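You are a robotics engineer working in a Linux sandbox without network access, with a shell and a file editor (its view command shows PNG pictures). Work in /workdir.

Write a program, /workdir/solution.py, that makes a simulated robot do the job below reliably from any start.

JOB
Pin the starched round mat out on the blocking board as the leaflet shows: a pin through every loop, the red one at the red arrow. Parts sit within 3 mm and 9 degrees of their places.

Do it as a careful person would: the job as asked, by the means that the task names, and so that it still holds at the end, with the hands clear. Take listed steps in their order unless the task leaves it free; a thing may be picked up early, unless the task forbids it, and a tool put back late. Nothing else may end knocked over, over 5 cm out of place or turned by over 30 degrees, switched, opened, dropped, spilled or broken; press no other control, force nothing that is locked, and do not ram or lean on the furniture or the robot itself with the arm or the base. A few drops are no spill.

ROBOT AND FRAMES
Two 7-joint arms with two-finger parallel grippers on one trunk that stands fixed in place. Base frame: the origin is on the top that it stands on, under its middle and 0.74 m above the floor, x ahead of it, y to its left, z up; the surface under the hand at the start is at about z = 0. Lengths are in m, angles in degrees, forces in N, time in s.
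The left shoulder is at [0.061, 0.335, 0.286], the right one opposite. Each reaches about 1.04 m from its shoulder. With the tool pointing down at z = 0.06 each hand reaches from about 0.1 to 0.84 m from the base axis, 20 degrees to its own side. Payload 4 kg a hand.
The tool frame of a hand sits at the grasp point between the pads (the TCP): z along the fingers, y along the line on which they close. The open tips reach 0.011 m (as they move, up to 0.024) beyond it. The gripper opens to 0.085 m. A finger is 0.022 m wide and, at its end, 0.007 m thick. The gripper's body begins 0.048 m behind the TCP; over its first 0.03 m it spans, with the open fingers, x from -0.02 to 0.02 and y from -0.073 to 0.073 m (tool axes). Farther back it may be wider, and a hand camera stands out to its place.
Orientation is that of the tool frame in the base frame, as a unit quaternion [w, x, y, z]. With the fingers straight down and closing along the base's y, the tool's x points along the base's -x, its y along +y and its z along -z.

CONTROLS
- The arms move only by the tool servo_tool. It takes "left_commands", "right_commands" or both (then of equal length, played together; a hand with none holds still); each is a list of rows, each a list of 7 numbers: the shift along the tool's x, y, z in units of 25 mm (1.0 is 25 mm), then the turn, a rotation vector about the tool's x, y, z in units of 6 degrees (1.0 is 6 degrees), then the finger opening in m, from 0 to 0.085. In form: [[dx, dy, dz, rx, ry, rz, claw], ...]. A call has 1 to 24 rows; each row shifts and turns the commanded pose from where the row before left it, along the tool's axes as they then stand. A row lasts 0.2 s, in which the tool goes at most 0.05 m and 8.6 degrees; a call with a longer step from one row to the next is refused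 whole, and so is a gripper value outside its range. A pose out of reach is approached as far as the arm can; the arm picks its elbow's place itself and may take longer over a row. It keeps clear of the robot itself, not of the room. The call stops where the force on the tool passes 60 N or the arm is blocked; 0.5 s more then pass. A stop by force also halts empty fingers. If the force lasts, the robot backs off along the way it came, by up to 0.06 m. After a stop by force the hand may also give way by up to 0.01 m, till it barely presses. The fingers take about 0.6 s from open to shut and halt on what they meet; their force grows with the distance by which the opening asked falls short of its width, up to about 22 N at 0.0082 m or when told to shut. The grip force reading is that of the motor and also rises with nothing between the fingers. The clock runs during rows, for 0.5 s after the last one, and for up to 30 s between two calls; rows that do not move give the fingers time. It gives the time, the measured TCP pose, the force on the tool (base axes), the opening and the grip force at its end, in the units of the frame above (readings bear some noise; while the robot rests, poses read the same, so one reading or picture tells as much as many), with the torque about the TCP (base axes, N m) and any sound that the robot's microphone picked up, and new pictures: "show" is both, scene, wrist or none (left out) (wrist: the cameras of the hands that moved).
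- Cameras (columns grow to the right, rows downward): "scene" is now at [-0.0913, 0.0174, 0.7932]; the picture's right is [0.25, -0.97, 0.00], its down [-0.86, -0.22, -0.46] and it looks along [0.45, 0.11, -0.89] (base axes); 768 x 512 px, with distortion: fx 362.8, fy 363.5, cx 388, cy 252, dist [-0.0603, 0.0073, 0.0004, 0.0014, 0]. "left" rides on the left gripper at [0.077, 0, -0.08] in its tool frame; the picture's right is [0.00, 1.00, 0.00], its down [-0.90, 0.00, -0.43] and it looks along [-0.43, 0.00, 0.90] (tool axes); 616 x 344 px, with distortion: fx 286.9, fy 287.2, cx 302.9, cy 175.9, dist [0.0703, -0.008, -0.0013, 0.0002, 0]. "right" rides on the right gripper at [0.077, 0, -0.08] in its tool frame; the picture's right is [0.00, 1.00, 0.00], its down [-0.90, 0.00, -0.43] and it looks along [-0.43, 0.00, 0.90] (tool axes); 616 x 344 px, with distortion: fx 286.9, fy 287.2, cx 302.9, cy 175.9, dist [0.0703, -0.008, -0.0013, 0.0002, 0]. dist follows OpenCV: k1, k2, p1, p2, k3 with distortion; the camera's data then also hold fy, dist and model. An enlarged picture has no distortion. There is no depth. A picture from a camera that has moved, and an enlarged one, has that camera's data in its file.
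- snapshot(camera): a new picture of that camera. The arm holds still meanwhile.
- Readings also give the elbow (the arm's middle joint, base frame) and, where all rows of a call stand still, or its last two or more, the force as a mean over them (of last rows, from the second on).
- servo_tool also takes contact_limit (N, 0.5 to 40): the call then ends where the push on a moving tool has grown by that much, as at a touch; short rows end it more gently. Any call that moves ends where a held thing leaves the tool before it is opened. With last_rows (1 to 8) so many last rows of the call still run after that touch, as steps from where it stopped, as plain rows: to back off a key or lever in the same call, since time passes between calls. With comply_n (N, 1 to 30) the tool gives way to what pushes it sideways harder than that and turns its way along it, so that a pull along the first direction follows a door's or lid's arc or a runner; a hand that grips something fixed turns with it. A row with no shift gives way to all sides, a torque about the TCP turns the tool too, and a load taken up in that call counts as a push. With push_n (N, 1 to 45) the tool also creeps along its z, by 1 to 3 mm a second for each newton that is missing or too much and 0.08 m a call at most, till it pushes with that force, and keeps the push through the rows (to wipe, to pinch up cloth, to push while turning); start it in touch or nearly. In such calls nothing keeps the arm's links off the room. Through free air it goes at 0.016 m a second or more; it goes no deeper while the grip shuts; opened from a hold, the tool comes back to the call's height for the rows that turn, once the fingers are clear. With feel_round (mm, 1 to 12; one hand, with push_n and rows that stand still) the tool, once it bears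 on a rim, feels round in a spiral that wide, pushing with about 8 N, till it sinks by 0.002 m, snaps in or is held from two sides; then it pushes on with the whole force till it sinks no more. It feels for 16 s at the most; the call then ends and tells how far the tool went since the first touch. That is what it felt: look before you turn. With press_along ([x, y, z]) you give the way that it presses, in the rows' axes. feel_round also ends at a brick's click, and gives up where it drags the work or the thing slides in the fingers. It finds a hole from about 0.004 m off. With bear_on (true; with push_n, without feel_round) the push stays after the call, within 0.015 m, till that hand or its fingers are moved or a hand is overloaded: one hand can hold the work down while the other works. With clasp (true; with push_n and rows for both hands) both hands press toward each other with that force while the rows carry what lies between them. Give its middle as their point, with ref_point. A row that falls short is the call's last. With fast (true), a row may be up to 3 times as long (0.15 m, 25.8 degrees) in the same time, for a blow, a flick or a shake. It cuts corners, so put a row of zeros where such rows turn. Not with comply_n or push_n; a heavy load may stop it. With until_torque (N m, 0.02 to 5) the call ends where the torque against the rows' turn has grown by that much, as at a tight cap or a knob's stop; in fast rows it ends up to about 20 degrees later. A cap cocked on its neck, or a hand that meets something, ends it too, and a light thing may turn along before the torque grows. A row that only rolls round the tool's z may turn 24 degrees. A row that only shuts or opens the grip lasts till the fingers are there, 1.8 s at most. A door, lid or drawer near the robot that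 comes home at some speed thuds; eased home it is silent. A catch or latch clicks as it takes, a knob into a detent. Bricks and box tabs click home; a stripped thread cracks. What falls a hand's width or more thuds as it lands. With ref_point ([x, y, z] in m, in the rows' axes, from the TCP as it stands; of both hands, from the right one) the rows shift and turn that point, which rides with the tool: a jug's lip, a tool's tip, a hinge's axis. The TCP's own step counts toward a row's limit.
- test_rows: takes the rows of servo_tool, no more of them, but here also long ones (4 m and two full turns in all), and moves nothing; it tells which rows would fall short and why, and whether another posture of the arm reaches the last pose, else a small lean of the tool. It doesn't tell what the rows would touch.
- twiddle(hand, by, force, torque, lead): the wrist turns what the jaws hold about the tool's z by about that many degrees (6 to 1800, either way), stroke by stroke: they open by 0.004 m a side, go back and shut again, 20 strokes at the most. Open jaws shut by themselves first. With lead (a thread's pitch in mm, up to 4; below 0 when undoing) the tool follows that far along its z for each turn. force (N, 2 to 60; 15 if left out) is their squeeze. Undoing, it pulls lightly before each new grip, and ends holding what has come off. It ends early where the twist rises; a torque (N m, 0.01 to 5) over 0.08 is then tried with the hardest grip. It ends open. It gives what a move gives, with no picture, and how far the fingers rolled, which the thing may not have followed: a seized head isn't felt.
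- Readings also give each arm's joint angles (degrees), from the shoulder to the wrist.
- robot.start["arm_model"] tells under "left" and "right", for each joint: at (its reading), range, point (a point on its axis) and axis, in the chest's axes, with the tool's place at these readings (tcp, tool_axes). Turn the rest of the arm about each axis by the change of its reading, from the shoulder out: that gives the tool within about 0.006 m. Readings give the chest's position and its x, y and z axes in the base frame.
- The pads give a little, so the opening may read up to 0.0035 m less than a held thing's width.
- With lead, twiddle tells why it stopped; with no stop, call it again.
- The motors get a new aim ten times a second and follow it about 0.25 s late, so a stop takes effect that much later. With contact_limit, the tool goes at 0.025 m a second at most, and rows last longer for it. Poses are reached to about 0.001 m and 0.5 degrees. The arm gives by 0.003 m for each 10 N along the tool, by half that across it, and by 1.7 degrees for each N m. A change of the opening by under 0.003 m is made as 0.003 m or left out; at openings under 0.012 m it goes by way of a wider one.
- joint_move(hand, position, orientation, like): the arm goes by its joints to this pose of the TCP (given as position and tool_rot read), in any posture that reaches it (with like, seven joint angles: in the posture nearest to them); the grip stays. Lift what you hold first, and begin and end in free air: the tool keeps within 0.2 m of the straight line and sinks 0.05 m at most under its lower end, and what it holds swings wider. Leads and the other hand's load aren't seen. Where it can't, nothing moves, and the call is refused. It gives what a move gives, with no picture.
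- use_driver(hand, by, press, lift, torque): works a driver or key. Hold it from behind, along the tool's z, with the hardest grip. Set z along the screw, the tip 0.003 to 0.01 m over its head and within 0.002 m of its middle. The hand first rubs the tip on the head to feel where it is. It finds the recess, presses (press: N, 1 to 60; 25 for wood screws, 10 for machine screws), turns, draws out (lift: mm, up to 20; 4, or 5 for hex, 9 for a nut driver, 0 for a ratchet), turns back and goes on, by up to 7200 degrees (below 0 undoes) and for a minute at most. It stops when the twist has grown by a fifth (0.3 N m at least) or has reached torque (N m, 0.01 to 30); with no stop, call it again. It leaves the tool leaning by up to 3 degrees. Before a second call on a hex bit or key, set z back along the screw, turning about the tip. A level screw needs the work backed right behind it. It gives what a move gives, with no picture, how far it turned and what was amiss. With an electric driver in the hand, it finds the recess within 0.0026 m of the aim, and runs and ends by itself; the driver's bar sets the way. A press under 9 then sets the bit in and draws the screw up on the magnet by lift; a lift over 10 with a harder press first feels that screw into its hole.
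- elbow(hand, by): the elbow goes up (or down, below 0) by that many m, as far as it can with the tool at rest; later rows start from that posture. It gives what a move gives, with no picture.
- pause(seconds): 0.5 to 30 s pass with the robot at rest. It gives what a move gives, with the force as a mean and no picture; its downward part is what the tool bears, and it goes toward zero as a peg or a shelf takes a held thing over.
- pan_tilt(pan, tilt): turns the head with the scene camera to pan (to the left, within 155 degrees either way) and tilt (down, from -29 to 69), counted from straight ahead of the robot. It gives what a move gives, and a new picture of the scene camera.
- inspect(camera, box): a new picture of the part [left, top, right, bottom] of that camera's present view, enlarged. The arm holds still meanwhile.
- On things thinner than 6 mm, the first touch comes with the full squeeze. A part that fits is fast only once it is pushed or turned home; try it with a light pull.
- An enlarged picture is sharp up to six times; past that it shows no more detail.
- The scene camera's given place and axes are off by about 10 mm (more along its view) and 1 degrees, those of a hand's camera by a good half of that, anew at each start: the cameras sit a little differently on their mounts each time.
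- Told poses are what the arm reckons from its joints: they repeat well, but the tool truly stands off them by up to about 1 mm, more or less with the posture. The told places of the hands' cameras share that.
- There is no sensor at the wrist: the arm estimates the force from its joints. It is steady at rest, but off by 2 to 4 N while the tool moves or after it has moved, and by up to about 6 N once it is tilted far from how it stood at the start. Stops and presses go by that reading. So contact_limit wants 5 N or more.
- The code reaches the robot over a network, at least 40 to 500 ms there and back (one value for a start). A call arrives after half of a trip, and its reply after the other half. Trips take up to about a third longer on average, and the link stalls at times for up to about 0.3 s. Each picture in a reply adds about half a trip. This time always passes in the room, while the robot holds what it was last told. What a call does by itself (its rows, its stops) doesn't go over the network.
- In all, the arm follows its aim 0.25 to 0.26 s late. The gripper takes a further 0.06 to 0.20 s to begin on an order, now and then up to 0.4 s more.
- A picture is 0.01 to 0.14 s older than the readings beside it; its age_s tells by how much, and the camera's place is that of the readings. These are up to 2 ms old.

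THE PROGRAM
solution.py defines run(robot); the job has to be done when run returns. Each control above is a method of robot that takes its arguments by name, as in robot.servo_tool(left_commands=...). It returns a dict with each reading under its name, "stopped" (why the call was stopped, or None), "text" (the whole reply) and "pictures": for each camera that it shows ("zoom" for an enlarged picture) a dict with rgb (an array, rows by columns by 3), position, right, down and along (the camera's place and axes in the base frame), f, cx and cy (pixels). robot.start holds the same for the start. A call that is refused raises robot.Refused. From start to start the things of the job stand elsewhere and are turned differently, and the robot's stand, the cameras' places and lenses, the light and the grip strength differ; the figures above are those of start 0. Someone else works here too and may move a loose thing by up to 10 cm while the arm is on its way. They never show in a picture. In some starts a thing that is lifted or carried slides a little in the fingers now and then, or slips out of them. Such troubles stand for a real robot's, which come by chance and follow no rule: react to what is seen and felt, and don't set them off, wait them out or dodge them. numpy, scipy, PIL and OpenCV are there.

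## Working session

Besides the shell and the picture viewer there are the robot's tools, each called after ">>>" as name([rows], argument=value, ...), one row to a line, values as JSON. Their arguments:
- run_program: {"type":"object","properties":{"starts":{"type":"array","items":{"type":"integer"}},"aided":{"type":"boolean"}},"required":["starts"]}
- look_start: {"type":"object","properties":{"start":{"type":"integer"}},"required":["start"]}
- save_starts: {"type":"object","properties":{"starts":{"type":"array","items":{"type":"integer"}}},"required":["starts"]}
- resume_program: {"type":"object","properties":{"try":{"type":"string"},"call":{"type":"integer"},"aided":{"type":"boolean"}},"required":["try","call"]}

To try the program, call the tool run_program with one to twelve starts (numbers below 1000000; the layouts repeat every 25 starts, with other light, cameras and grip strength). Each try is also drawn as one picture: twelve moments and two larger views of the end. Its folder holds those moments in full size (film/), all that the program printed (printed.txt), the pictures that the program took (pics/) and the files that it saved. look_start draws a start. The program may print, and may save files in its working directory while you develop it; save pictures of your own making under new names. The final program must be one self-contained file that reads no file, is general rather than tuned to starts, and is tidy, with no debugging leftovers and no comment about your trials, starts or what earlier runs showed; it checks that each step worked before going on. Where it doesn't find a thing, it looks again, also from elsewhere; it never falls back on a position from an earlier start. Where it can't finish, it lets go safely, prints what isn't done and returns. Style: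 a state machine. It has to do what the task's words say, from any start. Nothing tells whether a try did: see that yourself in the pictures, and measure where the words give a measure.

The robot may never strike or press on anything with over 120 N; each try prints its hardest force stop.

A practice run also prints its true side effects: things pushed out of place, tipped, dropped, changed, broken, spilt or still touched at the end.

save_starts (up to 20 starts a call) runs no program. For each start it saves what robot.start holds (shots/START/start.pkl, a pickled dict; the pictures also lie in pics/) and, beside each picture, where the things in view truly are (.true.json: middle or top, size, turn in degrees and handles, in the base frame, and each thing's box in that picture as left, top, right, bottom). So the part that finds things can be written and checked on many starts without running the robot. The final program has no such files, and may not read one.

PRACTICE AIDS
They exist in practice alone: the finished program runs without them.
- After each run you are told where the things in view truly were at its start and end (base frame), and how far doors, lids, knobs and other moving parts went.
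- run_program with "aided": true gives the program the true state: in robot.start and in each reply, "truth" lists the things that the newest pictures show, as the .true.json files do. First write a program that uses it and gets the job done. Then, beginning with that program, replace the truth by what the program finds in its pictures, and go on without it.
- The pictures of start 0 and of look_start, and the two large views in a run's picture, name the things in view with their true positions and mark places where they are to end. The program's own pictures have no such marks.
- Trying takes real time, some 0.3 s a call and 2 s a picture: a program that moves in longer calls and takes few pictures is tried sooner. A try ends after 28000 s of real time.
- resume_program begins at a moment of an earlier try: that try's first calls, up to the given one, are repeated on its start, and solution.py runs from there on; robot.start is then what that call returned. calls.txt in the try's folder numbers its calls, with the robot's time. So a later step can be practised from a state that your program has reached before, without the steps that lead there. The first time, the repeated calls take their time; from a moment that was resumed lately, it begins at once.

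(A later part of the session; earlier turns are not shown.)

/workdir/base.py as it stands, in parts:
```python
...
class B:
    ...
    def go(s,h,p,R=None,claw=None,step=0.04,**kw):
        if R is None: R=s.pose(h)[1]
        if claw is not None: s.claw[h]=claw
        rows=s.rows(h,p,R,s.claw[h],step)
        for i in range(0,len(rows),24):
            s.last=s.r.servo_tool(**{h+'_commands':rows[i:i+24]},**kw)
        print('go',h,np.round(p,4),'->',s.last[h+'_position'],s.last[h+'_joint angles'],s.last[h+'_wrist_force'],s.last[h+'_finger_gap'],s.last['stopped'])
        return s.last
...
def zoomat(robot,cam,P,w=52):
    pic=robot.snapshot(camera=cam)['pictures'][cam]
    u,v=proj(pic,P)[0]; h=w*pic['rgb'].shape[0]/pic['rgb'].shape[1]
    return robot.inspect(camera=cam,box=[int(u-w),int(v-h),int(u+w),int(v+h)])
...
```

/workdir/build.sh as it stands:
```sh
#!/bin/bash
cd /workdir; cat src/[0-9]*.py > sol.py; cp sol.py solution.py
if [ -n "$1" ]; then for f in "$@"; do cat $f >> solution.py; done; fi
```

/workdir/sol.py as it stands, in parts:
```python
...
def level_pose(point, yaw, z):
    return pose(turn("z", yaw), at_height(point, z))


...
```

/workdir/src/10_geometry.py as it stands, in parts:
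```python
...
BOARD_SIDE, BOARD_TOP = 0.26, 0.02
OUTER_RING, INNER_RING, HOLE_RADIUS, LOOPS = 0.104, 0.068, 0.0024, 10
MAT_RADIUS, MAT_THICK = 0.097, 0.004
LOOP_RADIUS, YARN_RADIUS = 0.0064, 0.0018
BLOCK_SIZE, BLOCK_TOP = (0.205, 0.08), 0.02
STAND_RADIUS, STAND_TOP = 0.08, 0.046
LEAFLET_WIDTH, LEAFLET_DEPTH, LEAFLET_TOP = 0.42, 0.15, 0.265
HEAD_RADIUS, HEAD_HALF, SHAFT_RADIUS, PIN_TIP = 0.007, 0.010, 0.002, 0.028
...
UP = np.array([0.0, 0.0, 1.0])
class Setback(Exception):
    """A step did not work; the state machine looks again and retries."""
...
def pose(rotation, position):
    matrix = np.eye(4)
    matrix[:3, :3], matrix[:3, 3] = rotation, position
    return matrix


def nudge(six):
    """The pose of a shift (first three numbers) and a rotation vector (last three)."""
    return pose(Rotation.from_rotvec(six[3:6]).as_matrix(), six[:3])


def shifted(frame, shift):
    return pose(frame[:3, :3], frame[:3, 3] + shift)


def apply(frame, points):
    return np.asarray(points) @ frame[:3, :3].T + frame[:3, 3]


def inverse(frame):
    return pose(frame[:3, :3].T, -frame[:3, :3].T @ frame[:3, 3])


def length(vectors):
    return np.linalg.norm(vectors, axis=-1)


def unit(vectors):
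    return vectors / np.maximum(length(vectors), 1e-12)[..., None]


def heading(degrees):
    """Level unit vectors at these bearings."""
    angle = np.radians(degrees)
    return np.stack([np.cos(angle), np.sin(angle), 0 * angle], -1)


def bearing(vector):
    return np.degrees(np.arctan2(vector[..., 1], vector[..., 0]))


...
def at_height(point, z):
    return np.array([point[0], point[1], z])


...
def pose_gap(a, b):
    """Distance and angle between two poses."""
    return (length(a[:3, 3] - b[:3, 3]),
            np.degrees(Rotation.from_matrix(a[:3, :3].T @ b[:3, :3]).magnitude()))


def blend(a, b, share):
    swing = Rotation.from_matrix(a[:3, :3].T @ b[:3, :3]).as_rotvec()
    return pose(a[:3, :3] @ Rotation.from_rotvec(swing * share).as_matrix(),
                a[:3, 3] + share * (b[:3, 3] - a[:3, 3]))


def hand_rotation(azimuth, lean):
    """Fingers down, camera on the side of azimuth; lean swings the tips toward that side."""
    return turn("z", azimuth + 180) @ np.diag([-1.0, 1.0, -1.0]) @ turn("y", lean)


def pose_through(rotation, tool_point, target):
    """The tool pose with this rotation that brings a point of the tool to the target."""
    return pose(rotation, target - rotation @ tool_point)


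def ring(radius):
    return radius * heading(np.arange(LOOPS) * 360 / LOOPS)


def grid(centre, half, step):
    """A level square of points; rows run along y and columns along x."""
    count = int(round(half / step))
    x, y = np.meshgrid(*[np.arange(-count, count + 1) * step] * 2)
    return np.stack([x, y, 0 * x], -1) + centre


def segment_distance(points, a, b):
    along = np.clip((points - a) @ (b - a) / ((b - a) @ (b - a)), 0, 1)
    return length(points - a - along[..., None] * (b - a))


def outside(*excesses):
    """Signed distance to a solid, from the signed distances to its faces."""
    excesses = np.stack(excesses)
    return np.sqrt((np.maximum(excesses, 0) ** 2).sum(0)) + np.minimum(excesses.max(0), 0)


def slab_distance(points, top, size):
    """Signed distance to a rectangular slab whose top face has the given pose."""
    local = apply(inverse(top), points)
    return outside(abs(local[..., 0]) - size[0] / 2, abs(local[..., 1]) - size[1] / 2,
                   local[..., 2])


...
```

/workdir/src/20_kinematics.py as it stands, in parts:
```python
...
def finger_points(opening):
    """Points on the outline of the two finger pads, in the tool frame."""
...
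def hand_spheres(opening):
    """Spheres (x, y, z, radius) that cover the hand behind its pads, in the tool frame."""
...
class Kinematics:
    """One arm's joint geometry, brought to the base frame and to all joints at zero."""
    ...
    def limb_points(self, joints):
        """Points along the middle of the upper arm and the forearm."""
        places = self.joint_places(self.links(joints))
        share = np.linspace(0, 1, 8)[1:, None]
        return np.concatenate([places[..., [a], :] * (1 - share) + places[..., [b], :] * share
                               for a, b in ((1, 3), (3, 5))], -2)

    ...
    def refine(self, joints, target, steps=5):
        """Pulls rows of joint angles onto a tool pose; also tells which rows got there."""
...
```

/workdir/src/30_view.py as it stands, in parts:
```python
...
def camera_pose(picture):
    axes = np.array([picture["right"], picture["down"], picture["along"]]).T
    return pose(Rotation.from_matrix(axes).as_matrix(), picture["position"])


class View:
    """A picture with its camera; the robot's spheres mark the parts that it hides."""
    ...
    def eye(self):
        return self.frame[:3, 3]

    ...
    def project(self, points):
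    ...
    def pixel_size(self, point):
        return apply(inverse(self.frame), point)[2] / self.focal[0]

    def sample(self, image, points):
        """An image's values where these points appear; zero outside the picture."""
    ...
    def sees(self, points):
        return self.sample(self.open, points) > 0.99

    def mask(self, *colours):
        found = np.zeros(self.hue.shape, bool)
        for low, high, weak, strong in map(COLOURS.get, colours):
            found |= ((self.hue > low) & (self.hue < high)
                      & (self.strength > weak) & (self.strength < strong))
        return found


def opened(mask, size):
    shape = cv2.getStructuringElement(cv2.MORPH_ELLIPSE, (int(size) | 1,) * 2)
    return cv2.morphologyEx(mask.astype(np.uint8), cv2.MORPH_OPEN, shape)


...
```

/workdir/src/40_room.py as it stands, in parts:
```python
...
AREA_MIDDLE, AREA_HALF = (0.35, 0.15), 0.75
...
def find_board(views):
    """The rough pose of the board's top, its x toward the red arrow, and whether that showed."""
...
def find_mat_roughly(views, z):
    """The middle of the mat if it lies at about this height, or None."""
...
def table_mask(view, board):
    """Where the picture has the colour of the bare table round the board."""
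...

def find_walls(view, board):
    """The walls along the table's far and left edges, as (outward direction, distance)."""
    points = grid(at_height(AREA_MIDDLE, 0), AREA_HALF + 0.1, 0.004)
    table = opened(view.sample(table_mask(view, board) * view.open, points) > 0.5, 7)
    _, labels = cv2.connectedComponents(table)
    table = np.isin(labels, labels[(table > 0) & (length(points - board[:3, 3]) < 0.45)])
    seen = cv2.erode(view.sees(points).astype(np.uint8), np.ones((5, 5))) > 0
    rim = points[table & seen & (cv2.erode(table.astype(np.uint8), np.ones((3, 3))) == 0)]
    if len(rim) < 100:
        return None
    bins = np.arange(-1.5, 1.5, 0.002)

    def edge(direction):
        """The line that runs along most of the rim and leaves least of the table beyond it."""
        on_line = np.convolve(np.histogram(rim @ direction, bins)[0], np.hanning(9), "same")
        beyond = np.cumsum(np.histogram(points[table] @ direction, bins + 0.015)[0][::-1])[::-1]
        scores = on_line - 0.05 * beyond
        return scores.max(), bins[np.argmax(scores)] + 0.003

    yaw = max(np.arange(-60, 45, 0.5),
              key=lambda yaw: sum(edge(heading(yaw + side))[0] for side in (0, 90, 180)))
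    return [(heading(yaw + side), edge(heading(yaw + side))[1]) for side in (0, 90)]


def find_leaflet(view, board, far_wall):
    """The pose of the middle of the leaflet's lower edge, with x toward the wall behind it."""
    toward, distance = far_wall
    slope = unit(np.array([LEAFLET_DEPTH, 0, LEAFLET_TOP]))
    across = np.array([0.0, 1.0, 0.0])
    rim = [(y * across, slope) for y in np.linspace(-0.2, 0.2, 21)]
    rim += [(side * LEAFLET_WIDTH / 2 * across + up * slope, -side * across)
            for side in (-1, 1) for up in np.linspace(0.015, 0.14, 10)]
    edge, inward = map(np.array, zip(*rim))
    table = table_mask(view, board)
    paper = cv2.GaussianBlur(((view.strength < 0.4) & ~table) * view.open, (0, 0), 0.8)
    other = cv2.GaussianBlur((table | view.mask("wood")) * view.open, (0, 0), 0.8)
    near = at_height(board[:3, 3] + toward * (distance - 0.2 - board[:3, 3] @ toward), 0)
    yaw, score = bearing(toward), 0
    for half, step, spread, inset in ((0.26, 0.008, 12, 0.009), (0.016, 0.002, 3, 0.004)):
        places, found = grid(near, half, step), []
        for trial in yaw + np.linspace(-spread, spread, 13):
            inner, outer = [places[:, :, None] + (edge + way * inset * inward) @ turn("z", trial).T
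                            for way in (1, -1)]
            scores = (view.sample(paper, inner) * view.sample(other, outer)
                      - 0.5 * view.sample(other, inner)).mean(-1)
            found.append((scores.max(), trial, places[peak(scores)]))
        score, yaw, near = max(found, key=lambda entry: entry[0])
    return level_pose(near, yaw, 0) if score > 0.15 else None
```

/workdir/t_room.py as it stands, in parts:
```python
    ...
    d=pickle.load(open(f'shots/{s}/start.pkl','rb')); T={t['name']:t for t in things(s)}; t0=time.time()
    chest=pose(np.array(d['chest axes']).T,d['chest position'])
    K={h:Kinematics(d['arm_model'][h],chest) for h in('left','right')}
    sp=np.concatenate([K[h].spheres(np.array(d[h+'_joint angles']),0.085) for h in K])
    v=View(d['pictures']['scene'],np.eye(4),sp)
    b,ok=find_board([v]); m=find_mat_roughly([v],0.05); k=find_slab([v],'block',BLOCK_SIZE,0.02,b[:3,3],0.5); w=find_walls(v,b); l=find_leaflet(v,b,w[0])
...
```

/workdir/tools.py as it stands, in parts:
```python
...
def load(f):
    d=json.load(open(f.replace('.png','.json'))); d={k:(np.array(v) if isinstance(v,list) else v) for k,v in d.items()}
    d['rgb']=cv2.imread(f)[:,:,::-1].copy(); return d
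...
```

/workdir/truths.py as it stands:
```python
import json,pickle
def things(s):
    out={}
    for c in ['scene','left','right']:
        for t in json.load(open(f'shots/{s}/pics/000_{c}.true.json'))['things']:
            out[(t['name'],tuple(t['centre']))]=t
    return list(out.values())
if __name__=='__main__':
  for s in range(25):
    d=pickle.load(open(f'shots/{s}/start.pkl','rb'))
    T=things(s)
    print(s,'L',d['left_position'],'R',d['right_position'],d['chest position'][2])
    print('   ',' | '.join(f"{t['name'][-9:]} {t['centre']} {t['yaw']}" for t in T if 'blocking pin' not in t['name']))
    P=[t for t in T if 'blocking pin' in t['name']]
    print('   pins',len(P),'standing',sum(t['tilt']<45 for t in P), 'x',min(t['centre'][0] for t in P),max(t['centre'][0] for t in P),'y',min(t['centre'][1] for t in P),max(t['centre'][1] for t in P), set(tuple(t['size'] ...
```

View /workdir/pics/m1.png

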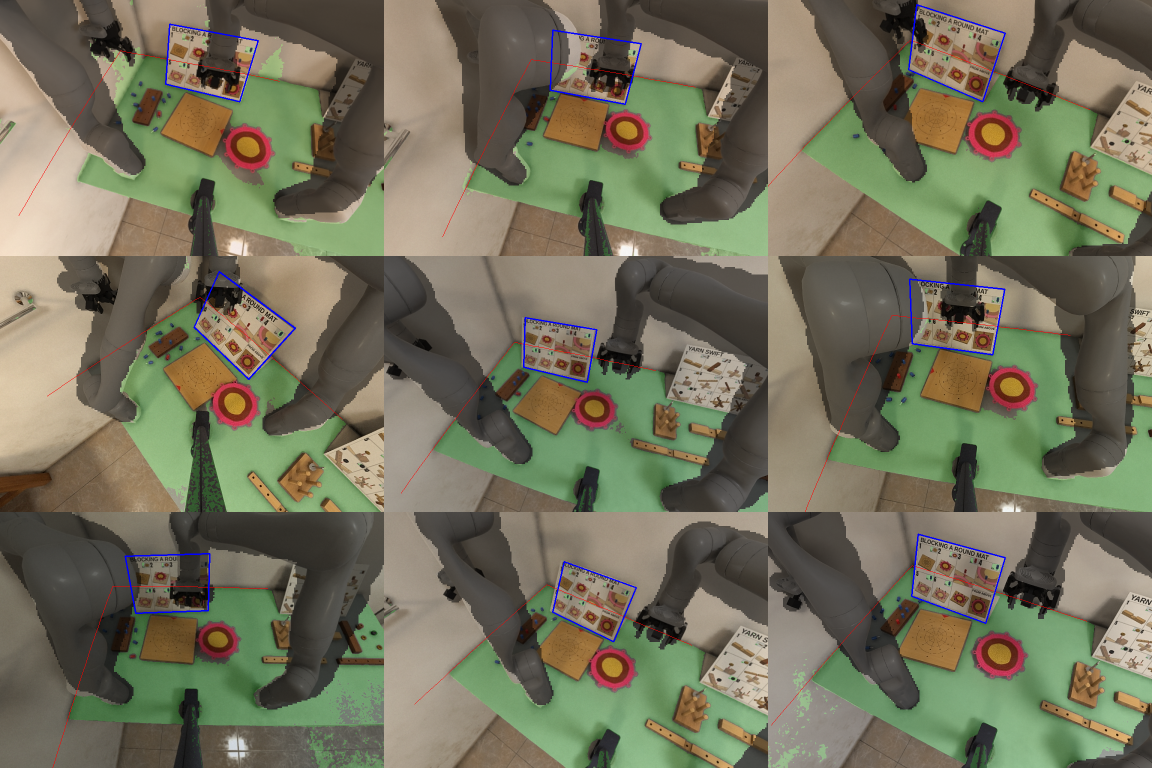

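```bash
cd /workdir; python3 - <<'E'
s=open('src/40_room.py').read()
a=s.index('def find_walls'); b=s.index('def find_leaflet')
s=s[:a]+'''def find_walls(view, board):
    """The walls along the table's far and left edges, as (outward direction, distance)."""
    points = grid(at_height(AREA_MIDDLE, 0), AREA_HALF + 0.1, 0.004)
    table = view.sample(table_mask(view, board) * view.open, points)
    plain = view.sees(points) & (view.sample(view.strength, points) < 0.45)
    plain = cv2.erode(plain.astype(np.uint8), np.ones((7, 7))) > 0
    tone = cv2.GaussianBlur(view.sample(view.light + 3 * view.warmth, points), (0, 0), 1.2)
    rise = np.stack(np.gradient(tone)[::-1] + (0 * tone,), -1)
    rim = plain & (length(rise) > 0.02) & (cv2.blur(table, (9, 9)) > 0.15)
    rim_points, rise, surface = points[rim], rise[rim], points[opened(table > 0.5, 15) > 0]
    if len(rim_points) < 100:
        return None
    bins = np.arange(-1.5, 1.5, 0.002)

    def edge(direction):
        """The line with the clearest step from table to wall and little table beyond it."""
        weights = np.minimum(length(rise), 0.12) * (unit(rise) @ direction > 0.9)
        steps = np.histogram(rim_points @ direction, bins, weights=weights)[0]
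        beyond = np.cumsum(np.histogram(surface @ direction, bins)[0][::-1])[::-1]
        scores = np.convolve(steps, np.hanning(9), "same") * (beyond < 0.06 * len(surface))
        return scores.max(), bins[np.argmax(scores)] + 0.001

    yaw = max(np.arange(-60, 30, 0.5),
              key=lambda yaw: sum(edge(heading(yaw + side))[0] for side in (0, 90, 180)))
    return [(heading(yaw + side), edge(heading(yaw + side))[1]) for side in (0, 90)]


'''+s[b:]
open('src/40_room.py','w').write(s)
E
cat > src/45_calib.py <<'E'
# ---------------------------------------------------------------- holes and calibration

def dark_spots(view, near, half):
    """Places of hole-like spots on the plane of the board's top."""
    step = 0.0004
    points = grid(at_height(near, BOARD_TOP), half, step)
    light = view.sample(view.light, points)
    radius = length(grid(np.zeros(3), 0.0052, step))
    core, collar = [shape / shape.sum() for shape in
                    (radius < 0.0018, (radius > 0.0036) & (radius < 0.0052))]
    surround = cv2.filter2D(light, -1, collar)
    depth = surround - cv2.filter2D(light, -1, core)
    on_wood = cv2.filter2D(view.sample(view.mask("wood"), points), -1, collar) > 0.85
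    spots = []
    for row, column in np.argwhere((depth > 0.45) & on_wood
                                   & (depth == cv2.dilate(depth, np.ones((15, 15))))):
        patch = grid(points[row, column], 0.0036, 0.00015)
        shade = np.exp(view.sample(view.light, patch) - surround[row, column])
        weights = np.clip((0.8 - shade) / 0.2, 0, 1)[..., None]
        spots.append((patch * weights).sum((0, 1)) / weights.sum())
    return np.array(spots).reshape(-1, 3)


def match_holes(view, board):
    """Holes of the board (in its own frame) with the pixels where this view shows them."""
    pattern = np.r_[ring(OUTER_RING), ring(INNER_RING)]
    spots = dark_spots(view, board[:3, 3], 0.135)
    offsets = spots[None] - apply(board, pattern)[:, None]
    trials = offsets[length(offsets) < 0.02]
    if not len(trials):
        return np.zeros((0, 3)), np.zeros((0, 2))
    shift = max(trials, key=lambda trial: np.exp(-(length(offsets - trial) / 0.005) ** 2).sum())
    hole, spot = np.nonzero(length(offsets - shift) < 0.007)
    return pattern[hole], view.project(spots[spot])


def calibrate(views, board, mount_doubt, board_doubt):
    """A camera's offset on its mount and the board's pose that best explain the holes seen.

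    Returns both and the remaining error in m, or None if too few holes show.
    """
    sightings = [(view, *match_holes(view, board)) for view in views]
    sightings = [(view, holes, view.rays(pixels) @ view.frame[:3, :3])
                 for view, holes, pixels in sightings if len(holes) >= 8]
    if len(sightings) < min(len(views), 3):
        return None

    def placed(values):
        return board @ nudge([values[6], values[7], 0, 0, 0, values[8]])

    def misses(values):
        found = []
        for view, holes, rays in sightings:
            local = apply(inverse(view.told @ nudge(values)) @ placed(values), holes)
            found.append((local - rays * length(local)[:, None]).ravel())
        return np.concatenate(found)

    doubt = np.r_[[mount_doubt] * 3, [2 * mount_doubt] * 3, [board_doubt] * 2, 5 * board_doubt]
    fit = least_squares(lambda values: np.r_[misses(values) / 0.0003, values / doubt],
                        np.zeros(9), loss="soft_l1", x_scale=0.01)
    return nudge(fit.x), placed(fit.x), np.median(length(misses(fit.x).reshape(-1, 3)))


E
cat > src/60_world.py <<'E'
# ---------------------------------------------------------------- what the arm must avoid

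class World:
    """What is known about the room and the things of the job."""

    def __init__(self):
        self.walls, self.leaflet, self.block, self.stand = [], None, None, None
        self.board, self.mat = None, None
        self.loose = []
        self.placed = {}
        self.trunk, self.other_arm = None, None

    def hole(self, index):
        return apply(self.board, ring(OUTER_RING)[index])

    def room_distance(self, points):
        """Distance to the walls with their fittings, the leaflet and the rest of the robot."""
        found = [segment_distance(points, *self.trunk) - 0.07]
        found += [distance - 0.006 - points @ outward for outward, distance in self.walls]
        (ahead, far), (aside, side) = self.walls
        found.append(outside(side - 0.085 - points @ aside, points @ ahead - (far - 0.69),
                             abs(points[..., 2] - 0.4) - 0.06))
        local = apply(inverse(self.leaflet), points)
        face = unit(np.array([-LEAFLET_TOP, 0, LEAFLET_DEPTH]))
        found.append(outside(local @ face, abs(local[..., 1]) - LEAFLET_WIDTH / 2,
                             local[..., 2] - LEAFLET_TOP) - 0.008)
        centres, radii = self.other_arm[:, :3], self.other_arm[:, 3]
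        squares = ((points ** 2).sum(-1)[..., None] - 2 * points @ centres.T
                   + (centres ** 2).sum(-1))
        found.append((np.sqrt(np.maximum(squares, 0)) - radii).min(-1) - 0.03)
        return np.min(found, 0)

    def things_distance(self, points, ignore=()):
        """Distance to the things on the table, leaving out those named in ignore."""
        found = [slab_distance(points, self.board, (BOARD_SIDE, BOARD_SIDE))
                 + ("board" in ignore)]
        if self.block is not None:
            found.append(slab_distance(points, self.block, BLOCK_SIZE))
        if self.stand is not None:
            found.append(outside(length((points - self.stand)[..., :2]) - STAND_RADIUS,
                                 points[..., 2] - STAND_TOP))
        if self.mat is not None and "mat" not in ignore:
            local = apply(inverse(self.mat), points)
            found.append(outside(length(local[..., :2]) - OUTER_RING - LOOP_RADIUS,
                                 local[..., 2] - MAT_THICK / 2))
        for pin in self.loose + list(self.placed.values()):
            if pin in ignore:
                continue
            if pin.axis is None:
                found.append(length(points - pin.head) - 0.014)
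                continue
            found.append(segment_distance(points, pin.head - 0.006 * pin.axis,
                                          pin.head + 0.006 * pin.axis) - 0.0082)
            found.append(segment_distance(points, pin.head, pin.tip) - SHAFT_RADIUS)
        return np.min(found, 0)

    def clearance(self, tools, opening, ignore=(), load=None):
        """Free room round the hand at these tool poses; load is points that the hand carries."""
        pads = finger_points(opening)
        spheres = np.r_[np.c_[pads, np.zeros(len(pads))], hand_spheres(opening)]
        if load is not None:
            spheres = np.r_[spheres, load]
        points = spheres[:, :3] @ np.swapaxes(tools[..., :3, :3], -1, -2) + tools[..., None, :3, 3]
        table = points[..., 2] + (np.arange(len(spheres)) < len(pads)) + (spheres[:, 2] > -0.01)
        nearest = np.min([table, self.room_distance(points),
                          self.things_distance(points, ignore)], 0)
        return (nearest - spheres[:, 3]).min(-1)

    def support(self, point):
        """The height of the surface under a point."""
        heights = [0.0]
        if slab_distance(at_height(point, 0), self.board, (BOARD_SIDE, BOARD_SIDE)) < 0:
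            heights.append(BOARD_TOP)
        if self.block is not None and slab_distance(at_height(point, 0), self.block,
                                                    BLOCK_SIZE) < 0:
            heights.append(BLOCK_TOP)
        if self.mat is not None and length((point - self.mat[:3, 3])[:2]) < MAT_RADIUS:
            heights.append(self.mat[2, 3] + MAT_THICK / 2)
        return max(heights)


E
cat > src/70_arm.py <<'E'
# ---------------------------------------------------------------- driving the robot

class Rig:
    """The robot with its newest readings, its two arms and its calibrated cameras."""

    def __init__(self, robot):
        self.robot, self.readings = robot, dict(robot.start)
        chest = pose(np.array(self.readings["chest axes"]).T, self.readings["chest position"])
        self.shapes = {hand: Kinematics(robot.start["arm_model"][hand], chest)
                       for hand in ("left", "right")}
        self.lenses = dict(robot.start["pictures"])
        self.corrections = {camera: np.eye(4) for camera in self.lenses}
        self.mounts = {hand: inverse(self.tool(hand)) @ camera_pose(self.lenses[hand])
                       for hand in self.shapes}
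        self.finders = {camera: View(picture, np.eye(4)) for camera, picture in self.lenses.items()}

    def call(self, control, **arguments):
        try:
            reply = getattr(self.robot, control)(**arguments)
        except self.robot.Refused as refusal:
            raise Setback(f"{control} was refused: {refusal}") from refusal
        self.readings.update(reply)
        return reply

    def tool(self, hand):
        w, x, y, z = self.readings[f"{hand}_tool_rot"]
        return pose(Rotation.from_quat([x, y, z, w]).as_matrix(), self.readings[f"{hand}_position"])

    def joints(self, hand):
        return np.array(self.readings[f"{hand}_joint angles"], float)

    def gap(self, hand):
        return self.readings[f"{hand}_finger_gap"]

    def spheres(self, hand):
        return self.shapes[hand].spheres(self.joints(hand), self.gap(hand))

    def view(self, camera, picture):
        spheres = np.concatenate([self.spheres(hand) for hand in self.shapes])
        spheres = spheres[length(spheres[:, :3] - picture["position"]) > 0.05]
        return View(picture, self.corrections[camera], spheres)

    def snapshot(self, camera):
        return self.view(camera, self.call("snapshot", camera=camera)["pictures"][camera])

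    def turn_head(self, pan, tilt):
        picture = self.call("pan_tilt", pan=pan, tilt=tilt)["pictures"]["scene"]
        self.finders["scene"] = View(picture, np.eye(4))
        return self.view("scene", picture)

    def close_up(self, camera, points, margin):
        """An enlarged picture that holds these points with a margin (m) round them."""
        finder, points = self.finders[camera], np.atleast_2d(points)
        told = finder.told if camera == "scene" else self.tool(camera) @ self.mounts[camera]
        finder.frame = told @ self.corrections[camera]
        pixels = finder.project(points)
        extent = np.ptp(pixels, axis=0) + 2 * margin / abs(finder.pixel_size(points.mean(0)))
        size = finder.size * np.clip((extent / finder.size).max(), 1 / 6, 0.95)
        corner = np.clip((pixels.max(0) + pixels.min(0) - size) / 2, 0, finder.size - size)
        box = [int(value) for value in np.r_[corner, corner + size]]
        return self.view(camera, self.call("inspect", camera=camera, box=box)["pictures"]["zoom"])


class Arm:
    """Moves one arm: by its joints through free air, and in straight lines near the work."""

    def __init__(self, rig, hand, world):
        self.rig, self.hand, self.world, self.shape = rig, hand, world, rig.shapes[hand]
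        self.aim = self.tool
        self.opening = min(self.gap, 0.085)
        self.load = None
        self.refused = []
        self.random = np.random.default_rng(0)

    @property
    def tool(self):
        return self.rig.tool(self.hand)

    @property
    def joints(self):
        return self.rig.joints(self.hand)

    @property
    def gap(self):
        return self.rig.gap(self.hand)

    def limb_clearance(self, joints):
        """Free room round the upper arm and forearm, and between the hand and the arm's foot."""
        limbs = self.shape.limb_points(joints)
        room = np.minimum(self.world.room_distance(limbs), limbs[..., 2] - 0.05).min(-1) - 0.07
        hand, tools = hand_spheres(0.03), self.shape.tool(joints)
        centres = hand[:, :3] @ np.swapaxes(tools[..., :3, :3], -1, -2) + tools[..., None, :3, 3]
        foot = segment_distance(centres, at_height(self.shape.points[0], 0), self.shape.shoulder)
        return np.minimum(room, (foot - hand[:, 3]).min(-1) - 0.055)

    def clearance(self, joints):
        hand = self.world.clearance(self.shape.tool(joints), self.gap, load=self.load)
        return np.minimum(hand, self.limb_clearance(joints) + 0.01)

    def postures(self, targets, origin=None):
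        """Postures for the first pose that lead on through the others, as (cost, joints)."""
        first = self.shape.postures(targets[0])
        if not len(first):
            return []
        origin = self.joints if origin is None else origin
        joints, good, margin, room = first, True, np.inf, np.inf
        for target in targets:
            previous = joints
            joints, reached = self.shape.refine(joints, target, 4)
            margin = np.minimum(margin, self.shape.margin(joints))
            room = np.minimum(room, self.limb_clearance(joints))
            good = good & reached & (abs(joints - previous).max(-1) < 50)
        for refused in self.refused:
            good = good & (abs(first - refused).max(-1) > 10)
        costs = (abs(first - origin) @ [2, 2, 2, 2, 1, 1, 0.7] / 600 + (first[:, 2] / 90) ** 2
                 + np.exp(-margin / 8) * 2 + np.exp(-np.maximum(room, 0) / 0.02)
                 + 0.6 * np.exp(-(joints[:, 5] / 15) ** 2))
        good = good & (margin > 3) & (room > 0)
        return sorted(zip(costs[good], first[good]), key=lambda entry: entry[0])

    def passable(self, a, b, room_at_a, room_at_b):
        """Whether the straight way between two postures keeps clear of everything."""
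        count = int(abs(b - a).max() / 2) + 5
        joints = a + np.linspace(0, 1, count)[:, None] * (b - a)
        tools = self.shape.tool(joints)
        places, tips = tools[:, :3, 3], tools[:, :3, 3] + 0.04 * tools[:, :3, 2]
        wanted = np.min([np.full(count, 0.02),
                         room_at_a - 0.002 + 0.1 * length(places - places[0]),
                         room_at_b - 0.002 + 0.1 * length(places - places[-1])], 0)
        return ((self.clearance(joints) > wanted).all() and (tools[:, 2, 2] < 0.1).all()
                and tips[:, 2].min() > min(0.04, tips[0, 2], tips[-1, 2]) - 0.002)

    def route(self, goal):
        """Postures to pass on the way to a goal posture, or None."""
        start = self.joints
        nodes = [start, goal]
        for batch in range(5):
            if batch == 1:
                for end, lift in itertools.product((start, goal), (0.05, 0.12)):
                    above = shifted(self.shape.tool(end), lift * UP)
                    nodes.append(self.shape.refine([end], above)[0][0])
            elif batch > 1:
                shares = self.random.uniform(0.1, 0.9, (40, 1))
                spread = self.random.normal(0, 9 * batch, (40, 7)) * [1, 0.7, 0.7, 0.7, 1, 1, 1]
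                trials = start + shares * (goal - start) + spread
                nodes += list(trials[self.clearance(trials) > 0.03][:10])
            nodes = nodes[:2] + [node for node in nodes[2:] if self.shape.margin(node) > 3]
            way = self.shortest_way(nodes)
            if way:
                return way
        return None

    def shortest_way(self, nodes):
        """The shortest passable chain from the first node to the second, or None."""
        rooms, places = self.clearance(np.array(nodes)), self.shape.tool(np.array(nodes))[:, :3, 3]

        def span(i, j):
            return abs(nodes[i] - nodes[j]).max() + 200 * length(places[i] - places[j]) + 5

        pending, reached = [(0, 0, [0])], set()
        while pending:
            pending.sort(reverse=True)
            _, cost, chain = pending.pop()
            last = chain[-1]
            if last in reached or last and not self.passable(
                    nodes[chain[-2]], nodes[last], rooms[chain[-2]], rooms[last]):
                continue
            if last == 1:
                return [nodes[i] for i in chain[1:]]
            reached.add(last)
            pending += [(cost + span(last, i) + (i != 1) * span(i, 1), cost + span(last, i),
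                         chain + [i]) for i in range(len(nodes)) if i not in reached]
        return None

    def travel(self, target, then=()):
        """Goes through free air to a pose, in a posture from which the poses in then follow."""
        for _, goal in self.postures([target, *then])[:4]:
            way = self.route(goal)
            if way:
                break
        else:
            raise Setback("no free way for the arm")
        for node in way:
            start = self.joints
            count = int(abs(node - start).max() / 45) + 1
            for step in range(1, count + 1):
                joints = start + (node - start) * step / count
                last = node is goal and step == count
                try:
                    self.joint_step(target if last else self.shape.tool(joints), joints)
                except Setback:
                    self.refused = self.refused[-5:] + [goal]
                    raise

    def joint_step(self, target, joints):
        x, y, z, w = Rotation.from_matrix(target[:3, :3]).as_quat().tolist()
        reply = self.rig.call("joint_move", hand=self.hand, position=target[:3, 3].tolist(),
                              orientation=[w, x, y, z], like=joints.tolist())
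        self.settle(target, reply)
        if reply["stopped"]:
            raise Setback(reply["stopped"])

    def settle(self, target, reply):
        """Keeps track of the commanded pose, which is what further rows start from."""
        distance, angle = pose_gap(target, self.tool)
        self.aim = self.tool if reply["stopped"] or distance > 0.004 or angle > 2 else target

    def glide(self, target, speed=0.1, touch=None):
        """Goes straight to a pose. With touch (N), a touch ends it, and it returns False."""
        distance, angle = pose_gap(self.aim, target)
        count = int(max(distance / (0.2 * speed), angle / (50 * speed), angle / 8)) + 1
        poses = [blend(self.aim, target, step / count) for step in range(count + 1)]
        rows = []
        for before, after in zip(poses, poses[1:]):
            step = inverse(before) @ after
            swing = Rotation.from_matrix(step[:3, :3]).as_rotvec(degrees=True)
            rows.append(np.r_[step[:3, 3] / 0.025, swing / 6, self.opening].tolist())
        options = {"contact_limit": touch} if touch else {}
        for first in range(0, count, 24):
            commands = {f"{self.hand}_commands": rows[first:first + 24]}
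            reply = self.rig.call("servo_tool", **commands, **options)
            self.settle(poses[min(first + 24, count)], reply)
            if reply["stopped"] and touch:
                return False
            if reply["stopped"]:
                raise Setback(reply["stopped"])
        if pose_gap(target, self.tool)[0] > 0.004:
            raise Setback("the hand fell short of its aim")
        return True

    def grip(self, opening):
        """Opens or shuts the fingers, and returns the gap that is left between them."""
        self.opening = float(opening)
        rows = [[0, 0, 0, 0, 0, 0, self.opening]] * 3
        self.rig.call("servo_tool", **{f"{self.hand}_commands": rows})
        return self.gap


E
./build.sh; python3 t_room.py $(seq 0 24) | grep wall | sed 's/board.*wall/wall/' | paste - - - -
```

```text
0 wall -0.5 0.723 0.547 1.3	1 wall 0.5 0.759 0.597 1.2	2 wall 0.0 0.765 0.521 1.0	3 wall -0.5 0.757 0.565 1.1
4 wall 0.0 0.759 0.553 1.1	5 wall -0.5 0.757 0.569 1.1	6 wall 0.0 0.769 0.543 1.1	7 wall -0.5 0.681 0.795 1.1
8 wall -45.5 0.553 0.613 1.1	9 wall 0.0 0.757 0.537 1.1	10 wall 0.0 0.763 0.561 1.1	11 wall 0.0 0.759 0.753 1.1
12 wall -1.0 0.737 0.549 1.0	13 wall 0.0 0.767 0.535 1.1	14 wall -0.5 0.745 0.553 1.1	15 wall 0.5 0.729 0.559 1.1
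16 wall 0.0 0.741 0.639 1.1	17 wall 0.0 0.767 0.541 1.1	18 wall 0.5 0.717 0.507 1.1	19 wall 0.0 0.755 0.565 1.1
20 wall 0.5 0.709 0.799 1.1	21 wall -0.5 0.745 0.741 1.2	22 wall -0.5 0.769 0.563 1.1	23 wall 1.5 0.749 0.525 1.1
24 wall 0.0 0.673 0.519 1.1			
```

```bash
cd /workdir; cat > src/80_job.py <<'E'
# ---------------------------------------------------------------- the job

class Job:
    def __init__(self, robot):
        self.rig, self.world = Rig(robot), World()
        self.arm = Arm(self.rig, "left", self.world)
        self.world.trunk = (np.zeros(3), camera_pose(self.rig.lenses["scene"])[:3, 3])

    def view_from(self, target, distance, leans=(15, 0, 30, -15, 45), azimuths=range(0, 360, 20)):
        """Brings the hand's camera to look at a point from about this distance."""
        arm = self.arm
        sight = apply(self.rig.mounts[arm.hand], distance * unit(np.array([0, -0.15, 1])))
        options = []
        for rank, lean in enumerate(leans):
            tools = np.array([pose_through(hand_rotation(azimuth, lean), sight, target)
                              for azimuth in azimuths])
            for tool in tools[self.world.clearance(tools, arm.gap, load=arm.load) > 0.02]:
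                options += [(cost + 0.25 * rank, tool) for cost, _ in arm.postures([tool])[:1]]
        for _, tool in sorted(options, key=lambda entry: entry[0])[:4]:
            try:
                return arm.travel(tool)
            except Setback as setback:
                print('view_from', setback)
        raise Setback("no place to look from")

    def map_room(self, view):
        world = self.world
        world.walls = find_walls(view, world.board) or world.walls
        leaflet = find_leaflet(view, world.board, world.walls[0]) if world.walls else None
        world.leaflet = world.leaflet if leaflet is None else leaflet

    def setup(self):
        rig, world, arm = self.rig, self.world, self.arm
        wide = rig.view("scene", rig.lenses["scene"])
        board, _ = find_board([wide])
        close = rig.close_up("scene", apply(board, ring(0.14)), 0.005)
        board, _ = find_board([close])
        rig.corrections["scene"], world.board, error = calibrate([close], board, 0.01, 1)
        print('scene', error, world.board[:3,3])
        wide.frame = wide.told @ rig.corrections["scene"]
        self.map_room(wide)
        idle = Arm(rig, "right", world)
        world.other_arm = rig.spheres("left")
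        idle.travel(pose(hand_rotation(180, 0), idle.shape.shoulder + [0.2, -0.02, 0.06]))
        world.other_arm = rig.spheres("right")
        views = []
        for azimuth, leans in ((180, (20, 30, 10)), (270, (0, 10, 20)), (0, (20, 30, 40)), (90, (10, 0, -10))):
            try:
                self.view_from(world.board[:3, 3], 0.27, leans, azimuth + np.array([-20, 0, 20]))
            except Setback as setback:
                print(azimuth, setback)
                continue
            views.append(rig.close_up("left", apply(world.board, ring(0.13)), 0.005))
        rig.corrections["left"], world.board, error = calibrate(views, world.board, 0.006, 1)
        print('hand', error, world.board[:3,3], bearing(world.board[:3,0]), rig.corrections['left'][:3,3])
        close.frame = close.told @ rig.corrections["scene"]
        print(calibrate([close], world.board, 0.01, 1e-5)[2])
        rig.corrections["scene"] = calibrate([close], world.board, 0.01, 1e-5)[0]
        wide.frame = wide.told @ rig.corrections["scene"]
        self.map_room(wide)
        print(world.walls)
        self.wide = wide


def run(robot):
    Job(robot).setup()
E
cat > dev_rec.py <<'E'


import pickle as _pk, time as _tm, traceback as _tb
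class _Rec:
    def __init__(s, robot):
        s.r=robot; s.Refused=robot.Refused; s.start=robot.start; s.log=[('start',{},s.strip(robot.start))]; s.truth=robot.start.get('truth'); s.npic=0
    def strip(s,r):
        r=dict(r); r['pictures']={c:{k:v for k,v in p.items() if k!='rgb'} for c,p in (r.get('pictures') or {}).items()}; return r
    def __getattr__(s,n):
        def f(**kw):
            try: r=getattr(s.r,n)(**kw)
            except s.Refused as e:
                s.log.append((n,kw,str(e))); raise
            s.log.append((n,kw,s.strip(r)))
            if r.get('truth'): s.truth=r['truth']
            return r
        return f
_run0=run
def run(robot):
    global REC
    REC=rec=_Rec(robot); t0=_tm.time()
    try: _run0(rec)
    except Exception: print(_tb.format_exc())
    _pk.dump(rec.log,open('log.pkl','wb'))
    print('real',round(_tm.time()-t0),'cpu',round(_tm.process_time()))
E
cat > dev_a.py <<'E'

def run(robot):
    job=Job(robot); job.setup(); rig,world,arm=job.rig,job.world,job.arm
    m=find_mat_roughly([job.wide],0.05)
    job.view_from(m,0.26); rig.close_up('left',m+ring(0.115),0.005)
    rig.close_up('scene',m+ring(0.115),0.005)
    T=robot.start['truth']
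    blk=np.array([t for t in T if t['name']=='pin block'][0]['centre'])
    job.view_from(blk,0.36); rig.snapshot('left'); rig.snapshot('scene')
    arm.grip(0.026)
    for t in [t for t in T if 'blocking pin' in t['name']][:7]:
        c=np.array(t['centre'])
        try: job.view_from(c,0.19)
        except Setback as e: print(c,e); continue
        rig.close_up('left',c,0.03)
E
./build.sh dev_a.py dev_rec.py
```

```text
(no output)
```

>>> run_program(starts=[4,8,20], aided=true)

```text
start 4: the program ran to its end; ended at 101 s after 49 calls; force stops 0; side effects: none; picture: runs/008_start4/film.png
truly, at the start (base frame, m): blocking board middle [0.381, 0.142, 0.01], turned -86.0 degrees; starched round mat middle [0.245, -0.131, 0.048], turned -63.0 degrees; red blocking pin middle [0.331, 0.347, 0.024], turned 92.0 degrees; blue blocking pin middle [0.334, 0.492, 0.007], turned 7.0 degrees; blue blocking pin middle [0.371, 0.348, 0.024], turned 92.0 degrees; blue blocking pin middle [0.416, 0.453, 0.007], turned -23.0 degrees; blue blocking pin middle [0.41, 0.351, 0.024], turned 92.0 degrees; blue blocking pin middle [0.481, 0.484, 0.007], turned 2.0 degrees; blue blocking pin middle [0.48, 0.307, 0.007], turned -71.0 degrees; blue blocking pin middle [0.264, 0.362, 0.022], turned -157.0 degrees; blue blocking pin middle [0.191, 0.179, 0.007], turned -118.0 degrees; blue blocking pin middle [0.329, 0.388, 0.024], turned 92.0 degrees; pin block middle [0.37, 0.369, 0.01], turned -88.0 degrees; leaflet middle [0.649, 0.165, 0.133], turned -90.0 degrees
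truly, at the end (base frame, m): blocking board middle [0.381, 0.142, 0.01], turned -86.0 degrees; starched round mat middle [0.245, -0.131, 0.048], turned -63.0 degrees; red blocking pin middle [0.331, 0.347, 0.024], turned 92.0 degrees; blue blocking pin middle [0.334, 0.492, 0.007], turned 7.0 degrees; blue blocking pin middle [0.371, 0.348, 0.024], turned 92.0 degrees; blue blocking pin middle [0.416, 0.453, 0.007], turned -23.0 degrees; blue blocking pin middle [0.41, 0.351, 0.024], turned 92.0 degrees; blue blocking pin middle [0.481, 0.484, 0.007], turned 2.0 degrees; blue blocking pin middle [0.48, 0.307, 0.007], turned -71.0 degrees; blue blocking pin middle [0.264, 0.362, 0.022], turned -157.0 degrees; blue blocking pin middle [0.191, 0.179, 0.007], turned -118.0 degrees; blue blocking pin middle [0.329, 0.388, 0.024], turned 92.0 degrees; leaflet middle [0.649, 0.165, 0.133], turned -90.0 degrees; pin block middle [0.37, 0.369, 0.01], turned -88.0 degrees; wooden peg middle [0.345, -0.47, 0.058], turned 90.0 degrees; wooden peg middle [0.395, -0.47, 0.058], turned 90.0 degrees
scene 2.1574375630449014e-05 [0.37692202 0.14702901 0.02      ]
hand 0.00011525410223832956 [0.38080816 0.14136174 0.02      ] 3.62891178272287 [ 0.00584875 -0.00135585 -0.01805569]
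2.0847688804810016e-05
[(array([ 0.99996192, -0.00872654, -0.        ]), np.float64(0.749000000000002)), (array([0.00872654, 0.99996192, 0.        ]), np.float64(0.5410000000000018))]
real 79 cpu 5

start 8: the program ran to its end; ended at 128 s after 56 calls; force stops 0; side effects: none; picture: runs/008_start8/film.png
truly, at the start (base frame, m): blocking board middle [0.278, 0.029, 0.01], turned 41.0 degrees; starched round mat middle [0.133, -0.14, 0.048], turned -127.0 degrees; red blocking pin middle [0.373, 0.203, 0.007], turned -98.0 degrees; blue blocking pin middle [0.513, 0.263, 0.007], turned -55.0 degrees; blue blocking pin middle [0.445, 0.197, 0.024], turned 45.0 degrees; blue blocking pin middle [0.511, 0.293, 0.007], turned 36.0 degrees; blue blocking pin middle [0.419, 0.141, 0.007], turned 87.0 degrees; blue blocking pin middle [0.586, 0.217, 0.007], turned -52.0 degrees; blue blocking pin middle [0.496, 0.066, 0.007], turned 13.0 degrees; blue blocking pin middle [0.367, 0.316, 0.007], turned -129.0 degrees; blue blocking pin middle [0.325, 0.295, 0.007], turned 21.0 degrees; blue blocking pin middle [0.446, 0.255, 0.024], turned 45.0 degrees; leaflet middle [0.494, -0.135, 0.133], turned -135.0 degrees; pin block middle [0.46, 0.212, 0.01], turned -135.0 degrees
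truly, at the end (base frame, m): blocking board middle [0.278, 0.029, 0.01], turned 41.0 degrees; starched round mat middle [0.133, -0.14, 0.048], turned -127.0 degrees; red blocking pin middle [0.373, 0.203, 0.007], turned -98.0 degrees; blue blocking pin middle [0.513, 0.263, 0.007], turned -55.0 degrees; blue blocking pin middle [0.445, 0.197, 0.024], turned 45.0 degrees; blue blocking pin middle [0.511, 0.293, 0.007], turned 36.0 degrees; blue blocking pin middle [0.419, 0.141, 0.007], turned 87.0 degrees; blue blocking pin middle [0.586, 0.217, 0.007], turned -52.0 degrees; blue blocking pin middle [0.496, 0.066, 0.007], turned 13.0 degrees; blue blocking pin middle [0.367, 0.316, 0.007], turned -129.0 degrees; blue blocking pin middle [0.325, 0.295, 0.007], turned 21.0 degrees; blue blocking pin middle [0.446, 0.255, 0.024], turned 45.0 degrees; leaflet middle [0.494, -0.135, 0.133], turned -135.0 degrees; pin block middle [0.46, 0.212, 0.01], turned -135.0 degrees
scene 1.6630080235429894e-05 [0.27810073 0.02185103 0.02      ]
hand 0.00015680633421904 [0.27782571 0.03034911 0.02      ] 131.9376273501252 [0.00109123 0.00218765 0.00106662]
1.4725164266682917e-05
[(array([ 0.71325045, -0.70090926, -0.        ]), np.float64(0.5490000000000018)), (array([0.70090926, 0.71325045, 0.        ]), np.float64(0.6370000000000019))]
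real 101 cpu 5

start 20: the program ran to its end; ended at 94 s after 48 calls; force stops 0; side effects: none; picture: runs/008_start20/film.png
truly, at the start (base frame, m): blocking board middle [0.328, 0.361, 0.01], turned -88.0 degrees; starched round mat middle [0.327, 0.12, 0.048], turned -95.0 degrees; red blocking pin middle [0.285, 0.604, 0.024], turned 90.0 degrees; blue blocking pin middle [0.272, 0.71, 0.007], turned -125.0 degrees; blue blocking pin middle [0.234, 0.528, 0.007], turned -79.0 degrees; blue blocking pin middle [0.44, 0.71, 0.007], turned 11.0 degrees; blue blocking pin middle [0.365, 0.606, 0.024], turned 90.0 degrees; blue blocking pin middle [0.473, 0.651, 0.007], turned 144.0 degrees; blue blocking pin middle [0.447, 0.55, 0.007], turned 68.0 degrees; blue blocking pin middle [0.075, 0.612, 0.007], turned -164.0 degrees; blue blocking pin middle [0.245, 0.604, 0.024], turned 90.0 degrees; blue blocking pin middle [0.285, 0.646, 0.024], turned 90.0 degrees; pin block middle [0.325, 0.625, 0.01], turned -90.0 degrees; wooden peg middle [0.345, -0.22, 0.058], turned 90.0 degrees; wooden peg middle [0.295, -0.22, 0.058], turned 90.0 degrees; steel spindle middle [0.4, -0.245, 0.059], turned 90.0 degrees
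truly, at the end (base frame, m): blocking board middle [0.328, 0.361, 0.01], turned -88.0 degrees; starched round mat middle [0.327, 0.12, 0.048], turned -95.0 degrees; red blocking pin middle [0.285, 0.604, 0.024], turned 90.0 degrees; blue blocking pin middle [0.272, 0.71, 0.007], turned -125.0 degrees; blue blocking pin middle [0.234, 0.528, 0.007], turned -79.0 degrees; blue blocking pin middle [0.44, 0.71, 0.007], turned 11.0 degrees; blue blocking pin middle [0.365, 0.606, 0.024], turned 90.0 degrees; blue blocking pin middle [0.473, 0.651, 0.007], turned 144.0 degrees; blue blocking pin middle [0.447, 0.55, 0.007], turned 68.0 degrees; blue blocking pin middle [0.075, 0.612, 0.007], turned -164.0 degrees; blue blocking pin middle [0.245, 0.604, 0.024], turned 90.0 degrees; blue blocking pin middle [0.285, 0.646, 0.024], turned 90.0 degrees; leaflet middle [0.589, 0.4, 0.133], turned -90.0 degrees; pin block middle [0.325, 0.625, 0.01], turned -90.0 degrees; wooden peg middle [0.295, -0.27, 0.058], turned 90.0 degrees; wooden peg middle [0.345, -0.27, 0.058], turned 90.0 degrees
scene 2.8433048577464896e-05 [0.31260477 0.35489682 0.02      ]
0 no place to look from
hand 0.0001309225660003751 [0.32833522 0.36119914 0.02      ] 1.719226808116535 [0.0001857  0.00050723 0.00671703]
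2.8764675076779102e-05
[(array([1., 0., 0.]), np.float64(0.6950000000000017)), (array([6.123234e-17, 1.000000e+00, 0.000000e+00]), np.float64(0.789000000000002))]
real 74 cpu 4
```

```bash
cd /workdir; ls runs/008_start4; cat > replay.py <<'E'
import pickle,glob,cv2,numpy as np,os
import sol
def loadlog(D):
    log=pickle.load(open(D+'/log.pkl','rb'))
    files=sorted(glob.glob(D+'/pics/*.png'),key=lambda f:int(os.path.basename(f).split('_')[0]))
    for n,kw,r in log:
        if isinstance(r,str): continue
        for c,p in r['pictures'].items():
            f=next((f for f in files if f.endswith(c+'.png')),None)
            if f: files.remove(f); p['file']=f
    return log
def fill(r):
    r=dict(r); r['pictures']={c:dict(p,rgb=cv2.imread(p['file'])[:,:,::-1].copy()) for c,p in r['pictures'].items()}; return r
class Fake:
    class Refused(Exception): pass
    def __init__(s,D): s.log=loadlog(D); s.start=fill(s.log[0][2]); s.i=0
def views(D,corr=None):
    f=Fake(D); rig=sol.Rig(f); out=[]
    if corr: rig.corrections.update(corr)
    for i,(n,kw,r) in enumerate(f.log):
        if i==0 or isinstance(r,str): continue
        if r['pictures']: out.append((i,kw.get('camera','scene'),r))
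    def get(k):
        i,cam,r=out[k]; r=fill(r); rig.readings.update(r); v=rig.view(cam,list(r['pictures'].values())[0])
        v.truth=r.get('truth'); v.tool=rig.tool('left'); v.gap=rig.gap('left'); v.cam=cam; v.call=i
        return v
    return rig,out,get
def bgr(v): return v.rgb.clip(0,255).astype('u1')[:,:,::-1].copy()
def dots(im,uv,c=(0,255,0),r=1):
    for u in np.reshape(uv,(-1,2)):
        if abs(u).max()<5000: cv2.circle(im,(int(round(u[0]*16)),int(round(u[1]*16))),int(r*16),c,-1,cv2.LINE_AA,4)
def sheet(ims,cols,out='pics/m1.png',scale=1):
    h=max(i.shape[0] for i in ims); w=max(i.shape[1] for i in ims); M=np.zeros((-(-len(ims)//cols)*h,cols*w,3),'u1')
    for k,i in enumerate(ims): M[k//cols*h:k//cols*h+i.shape[0],k%cols*w:k%cols*w+i.shape[1]]=i
    cv2.imwrite(out,cv2.resize(M,None,fx=scale,fy=scale,interpolation=cv2.INTER_AREA))
def tboard(T):
    t=[t for t in T if 'board' in t['name']][0]; return sol.level_pose(t['centre'],t['yaw']+90,0.02)
E
python3 - <<'E'
from replay import *
from sol import *
ims=[]
for s,n in((4,4),(8,4),(20,3)):
    D=f'runs/008_start{s}'
    rig,out,get=views(D)
    V=[get(k) for k in range(1,1+n)]
    c,b,e=calibrate(V,tboard(V[0].truth),0.006,1); rig.corrections['left']=c
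    print(s,[len(match_holes(v,b)[0]) for v in V],c[:3,3],Rotation.from_matrix(c[:3,:3]).as_rotvec(degrees=True))
    v=get(n+3); im=bgr(v); g=v.gap/2
    dots(im,v.project(apply(v.tool,[(x,y,0.011) for x in(-.011,.011) for y in(-g,g)])),r=1.5)
    dots(im,v.project([t['centre'] for t in v.truth if 'blocking pin' in t['name']]),(0,255,255))
    ims+=[im,bgr(get(n+1))]
    if s==4:
      for nm,kw,r in loadlog(D):
        if nm=='joint_move': print(np.round(kw['like']).astype(int),r if isinstance(r,str) else (np.abs(np.array(r[kw['hand']+'_joint angles'])-kw['like']).max().round(1),r['t'])) if r['t']<45 else 0
sheet(ims,2)
E
```

```text
calls.txt
film
film.png
log.pkl
pics
printed.txt
solution.py
4 [12, 12, 12, 12] [ 0.00589202 -0.00126763 -0.01807066] [-0.03302529 -0.65547611  0.36470507]
[35 19 -5 80 -1 81 90] (np.float64(3.4), 4.7)
[20 12 -9 85 -2 82 49] (np.float64(0.5), 7.7)
[  6   6 -13  91  -4  82   8] (np.float64(0.6), 10.7)
[ -9   0 -17  96  -5  83 -33] (np.float64(11.0), 13.8)
[-23  -6 -21 101  -6  83 -73] (np.float64(2.4), 16.8)
[ -38  -12  -25  106   -7   84 -114] (np.float64(0.7), 20.0)
[ -53  -18  -29  111   -9   85 -155] (np.float64(0.7), 23.0)
[  18   20   41   99  -14   69 -104] (np.float64(0.9), 26.2)
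[ 17  22  34  97 -14  70 -62] (np.float64(0.9), 29.3)
[ 17  24  28  96 -13  71 -19] (np.float64(2.9), 32.4)
[ 16  26  21  94 -13  72  23] (np.float64(1.2), 35.5)
[ 16  28  14  93 -12  74  65] (np.float64(0.8), 38.6)
[ 15  29   7  91 -12  75 108] (np.float64(2.6), 41.7)
[ 15  31   0  90 -12  76 150] (np.float64(2.6), 44.8)
8 [20, 20, 20, 19] [0.00108975 0.00218837 0.00106641] [ 0.56043501 -0.27174703 -0.03357268]
20 [20, 19, 19] [0.00018521 0.00050843 0.00671681] [ 0.01931435  0.02180264 -0.03176244]
```

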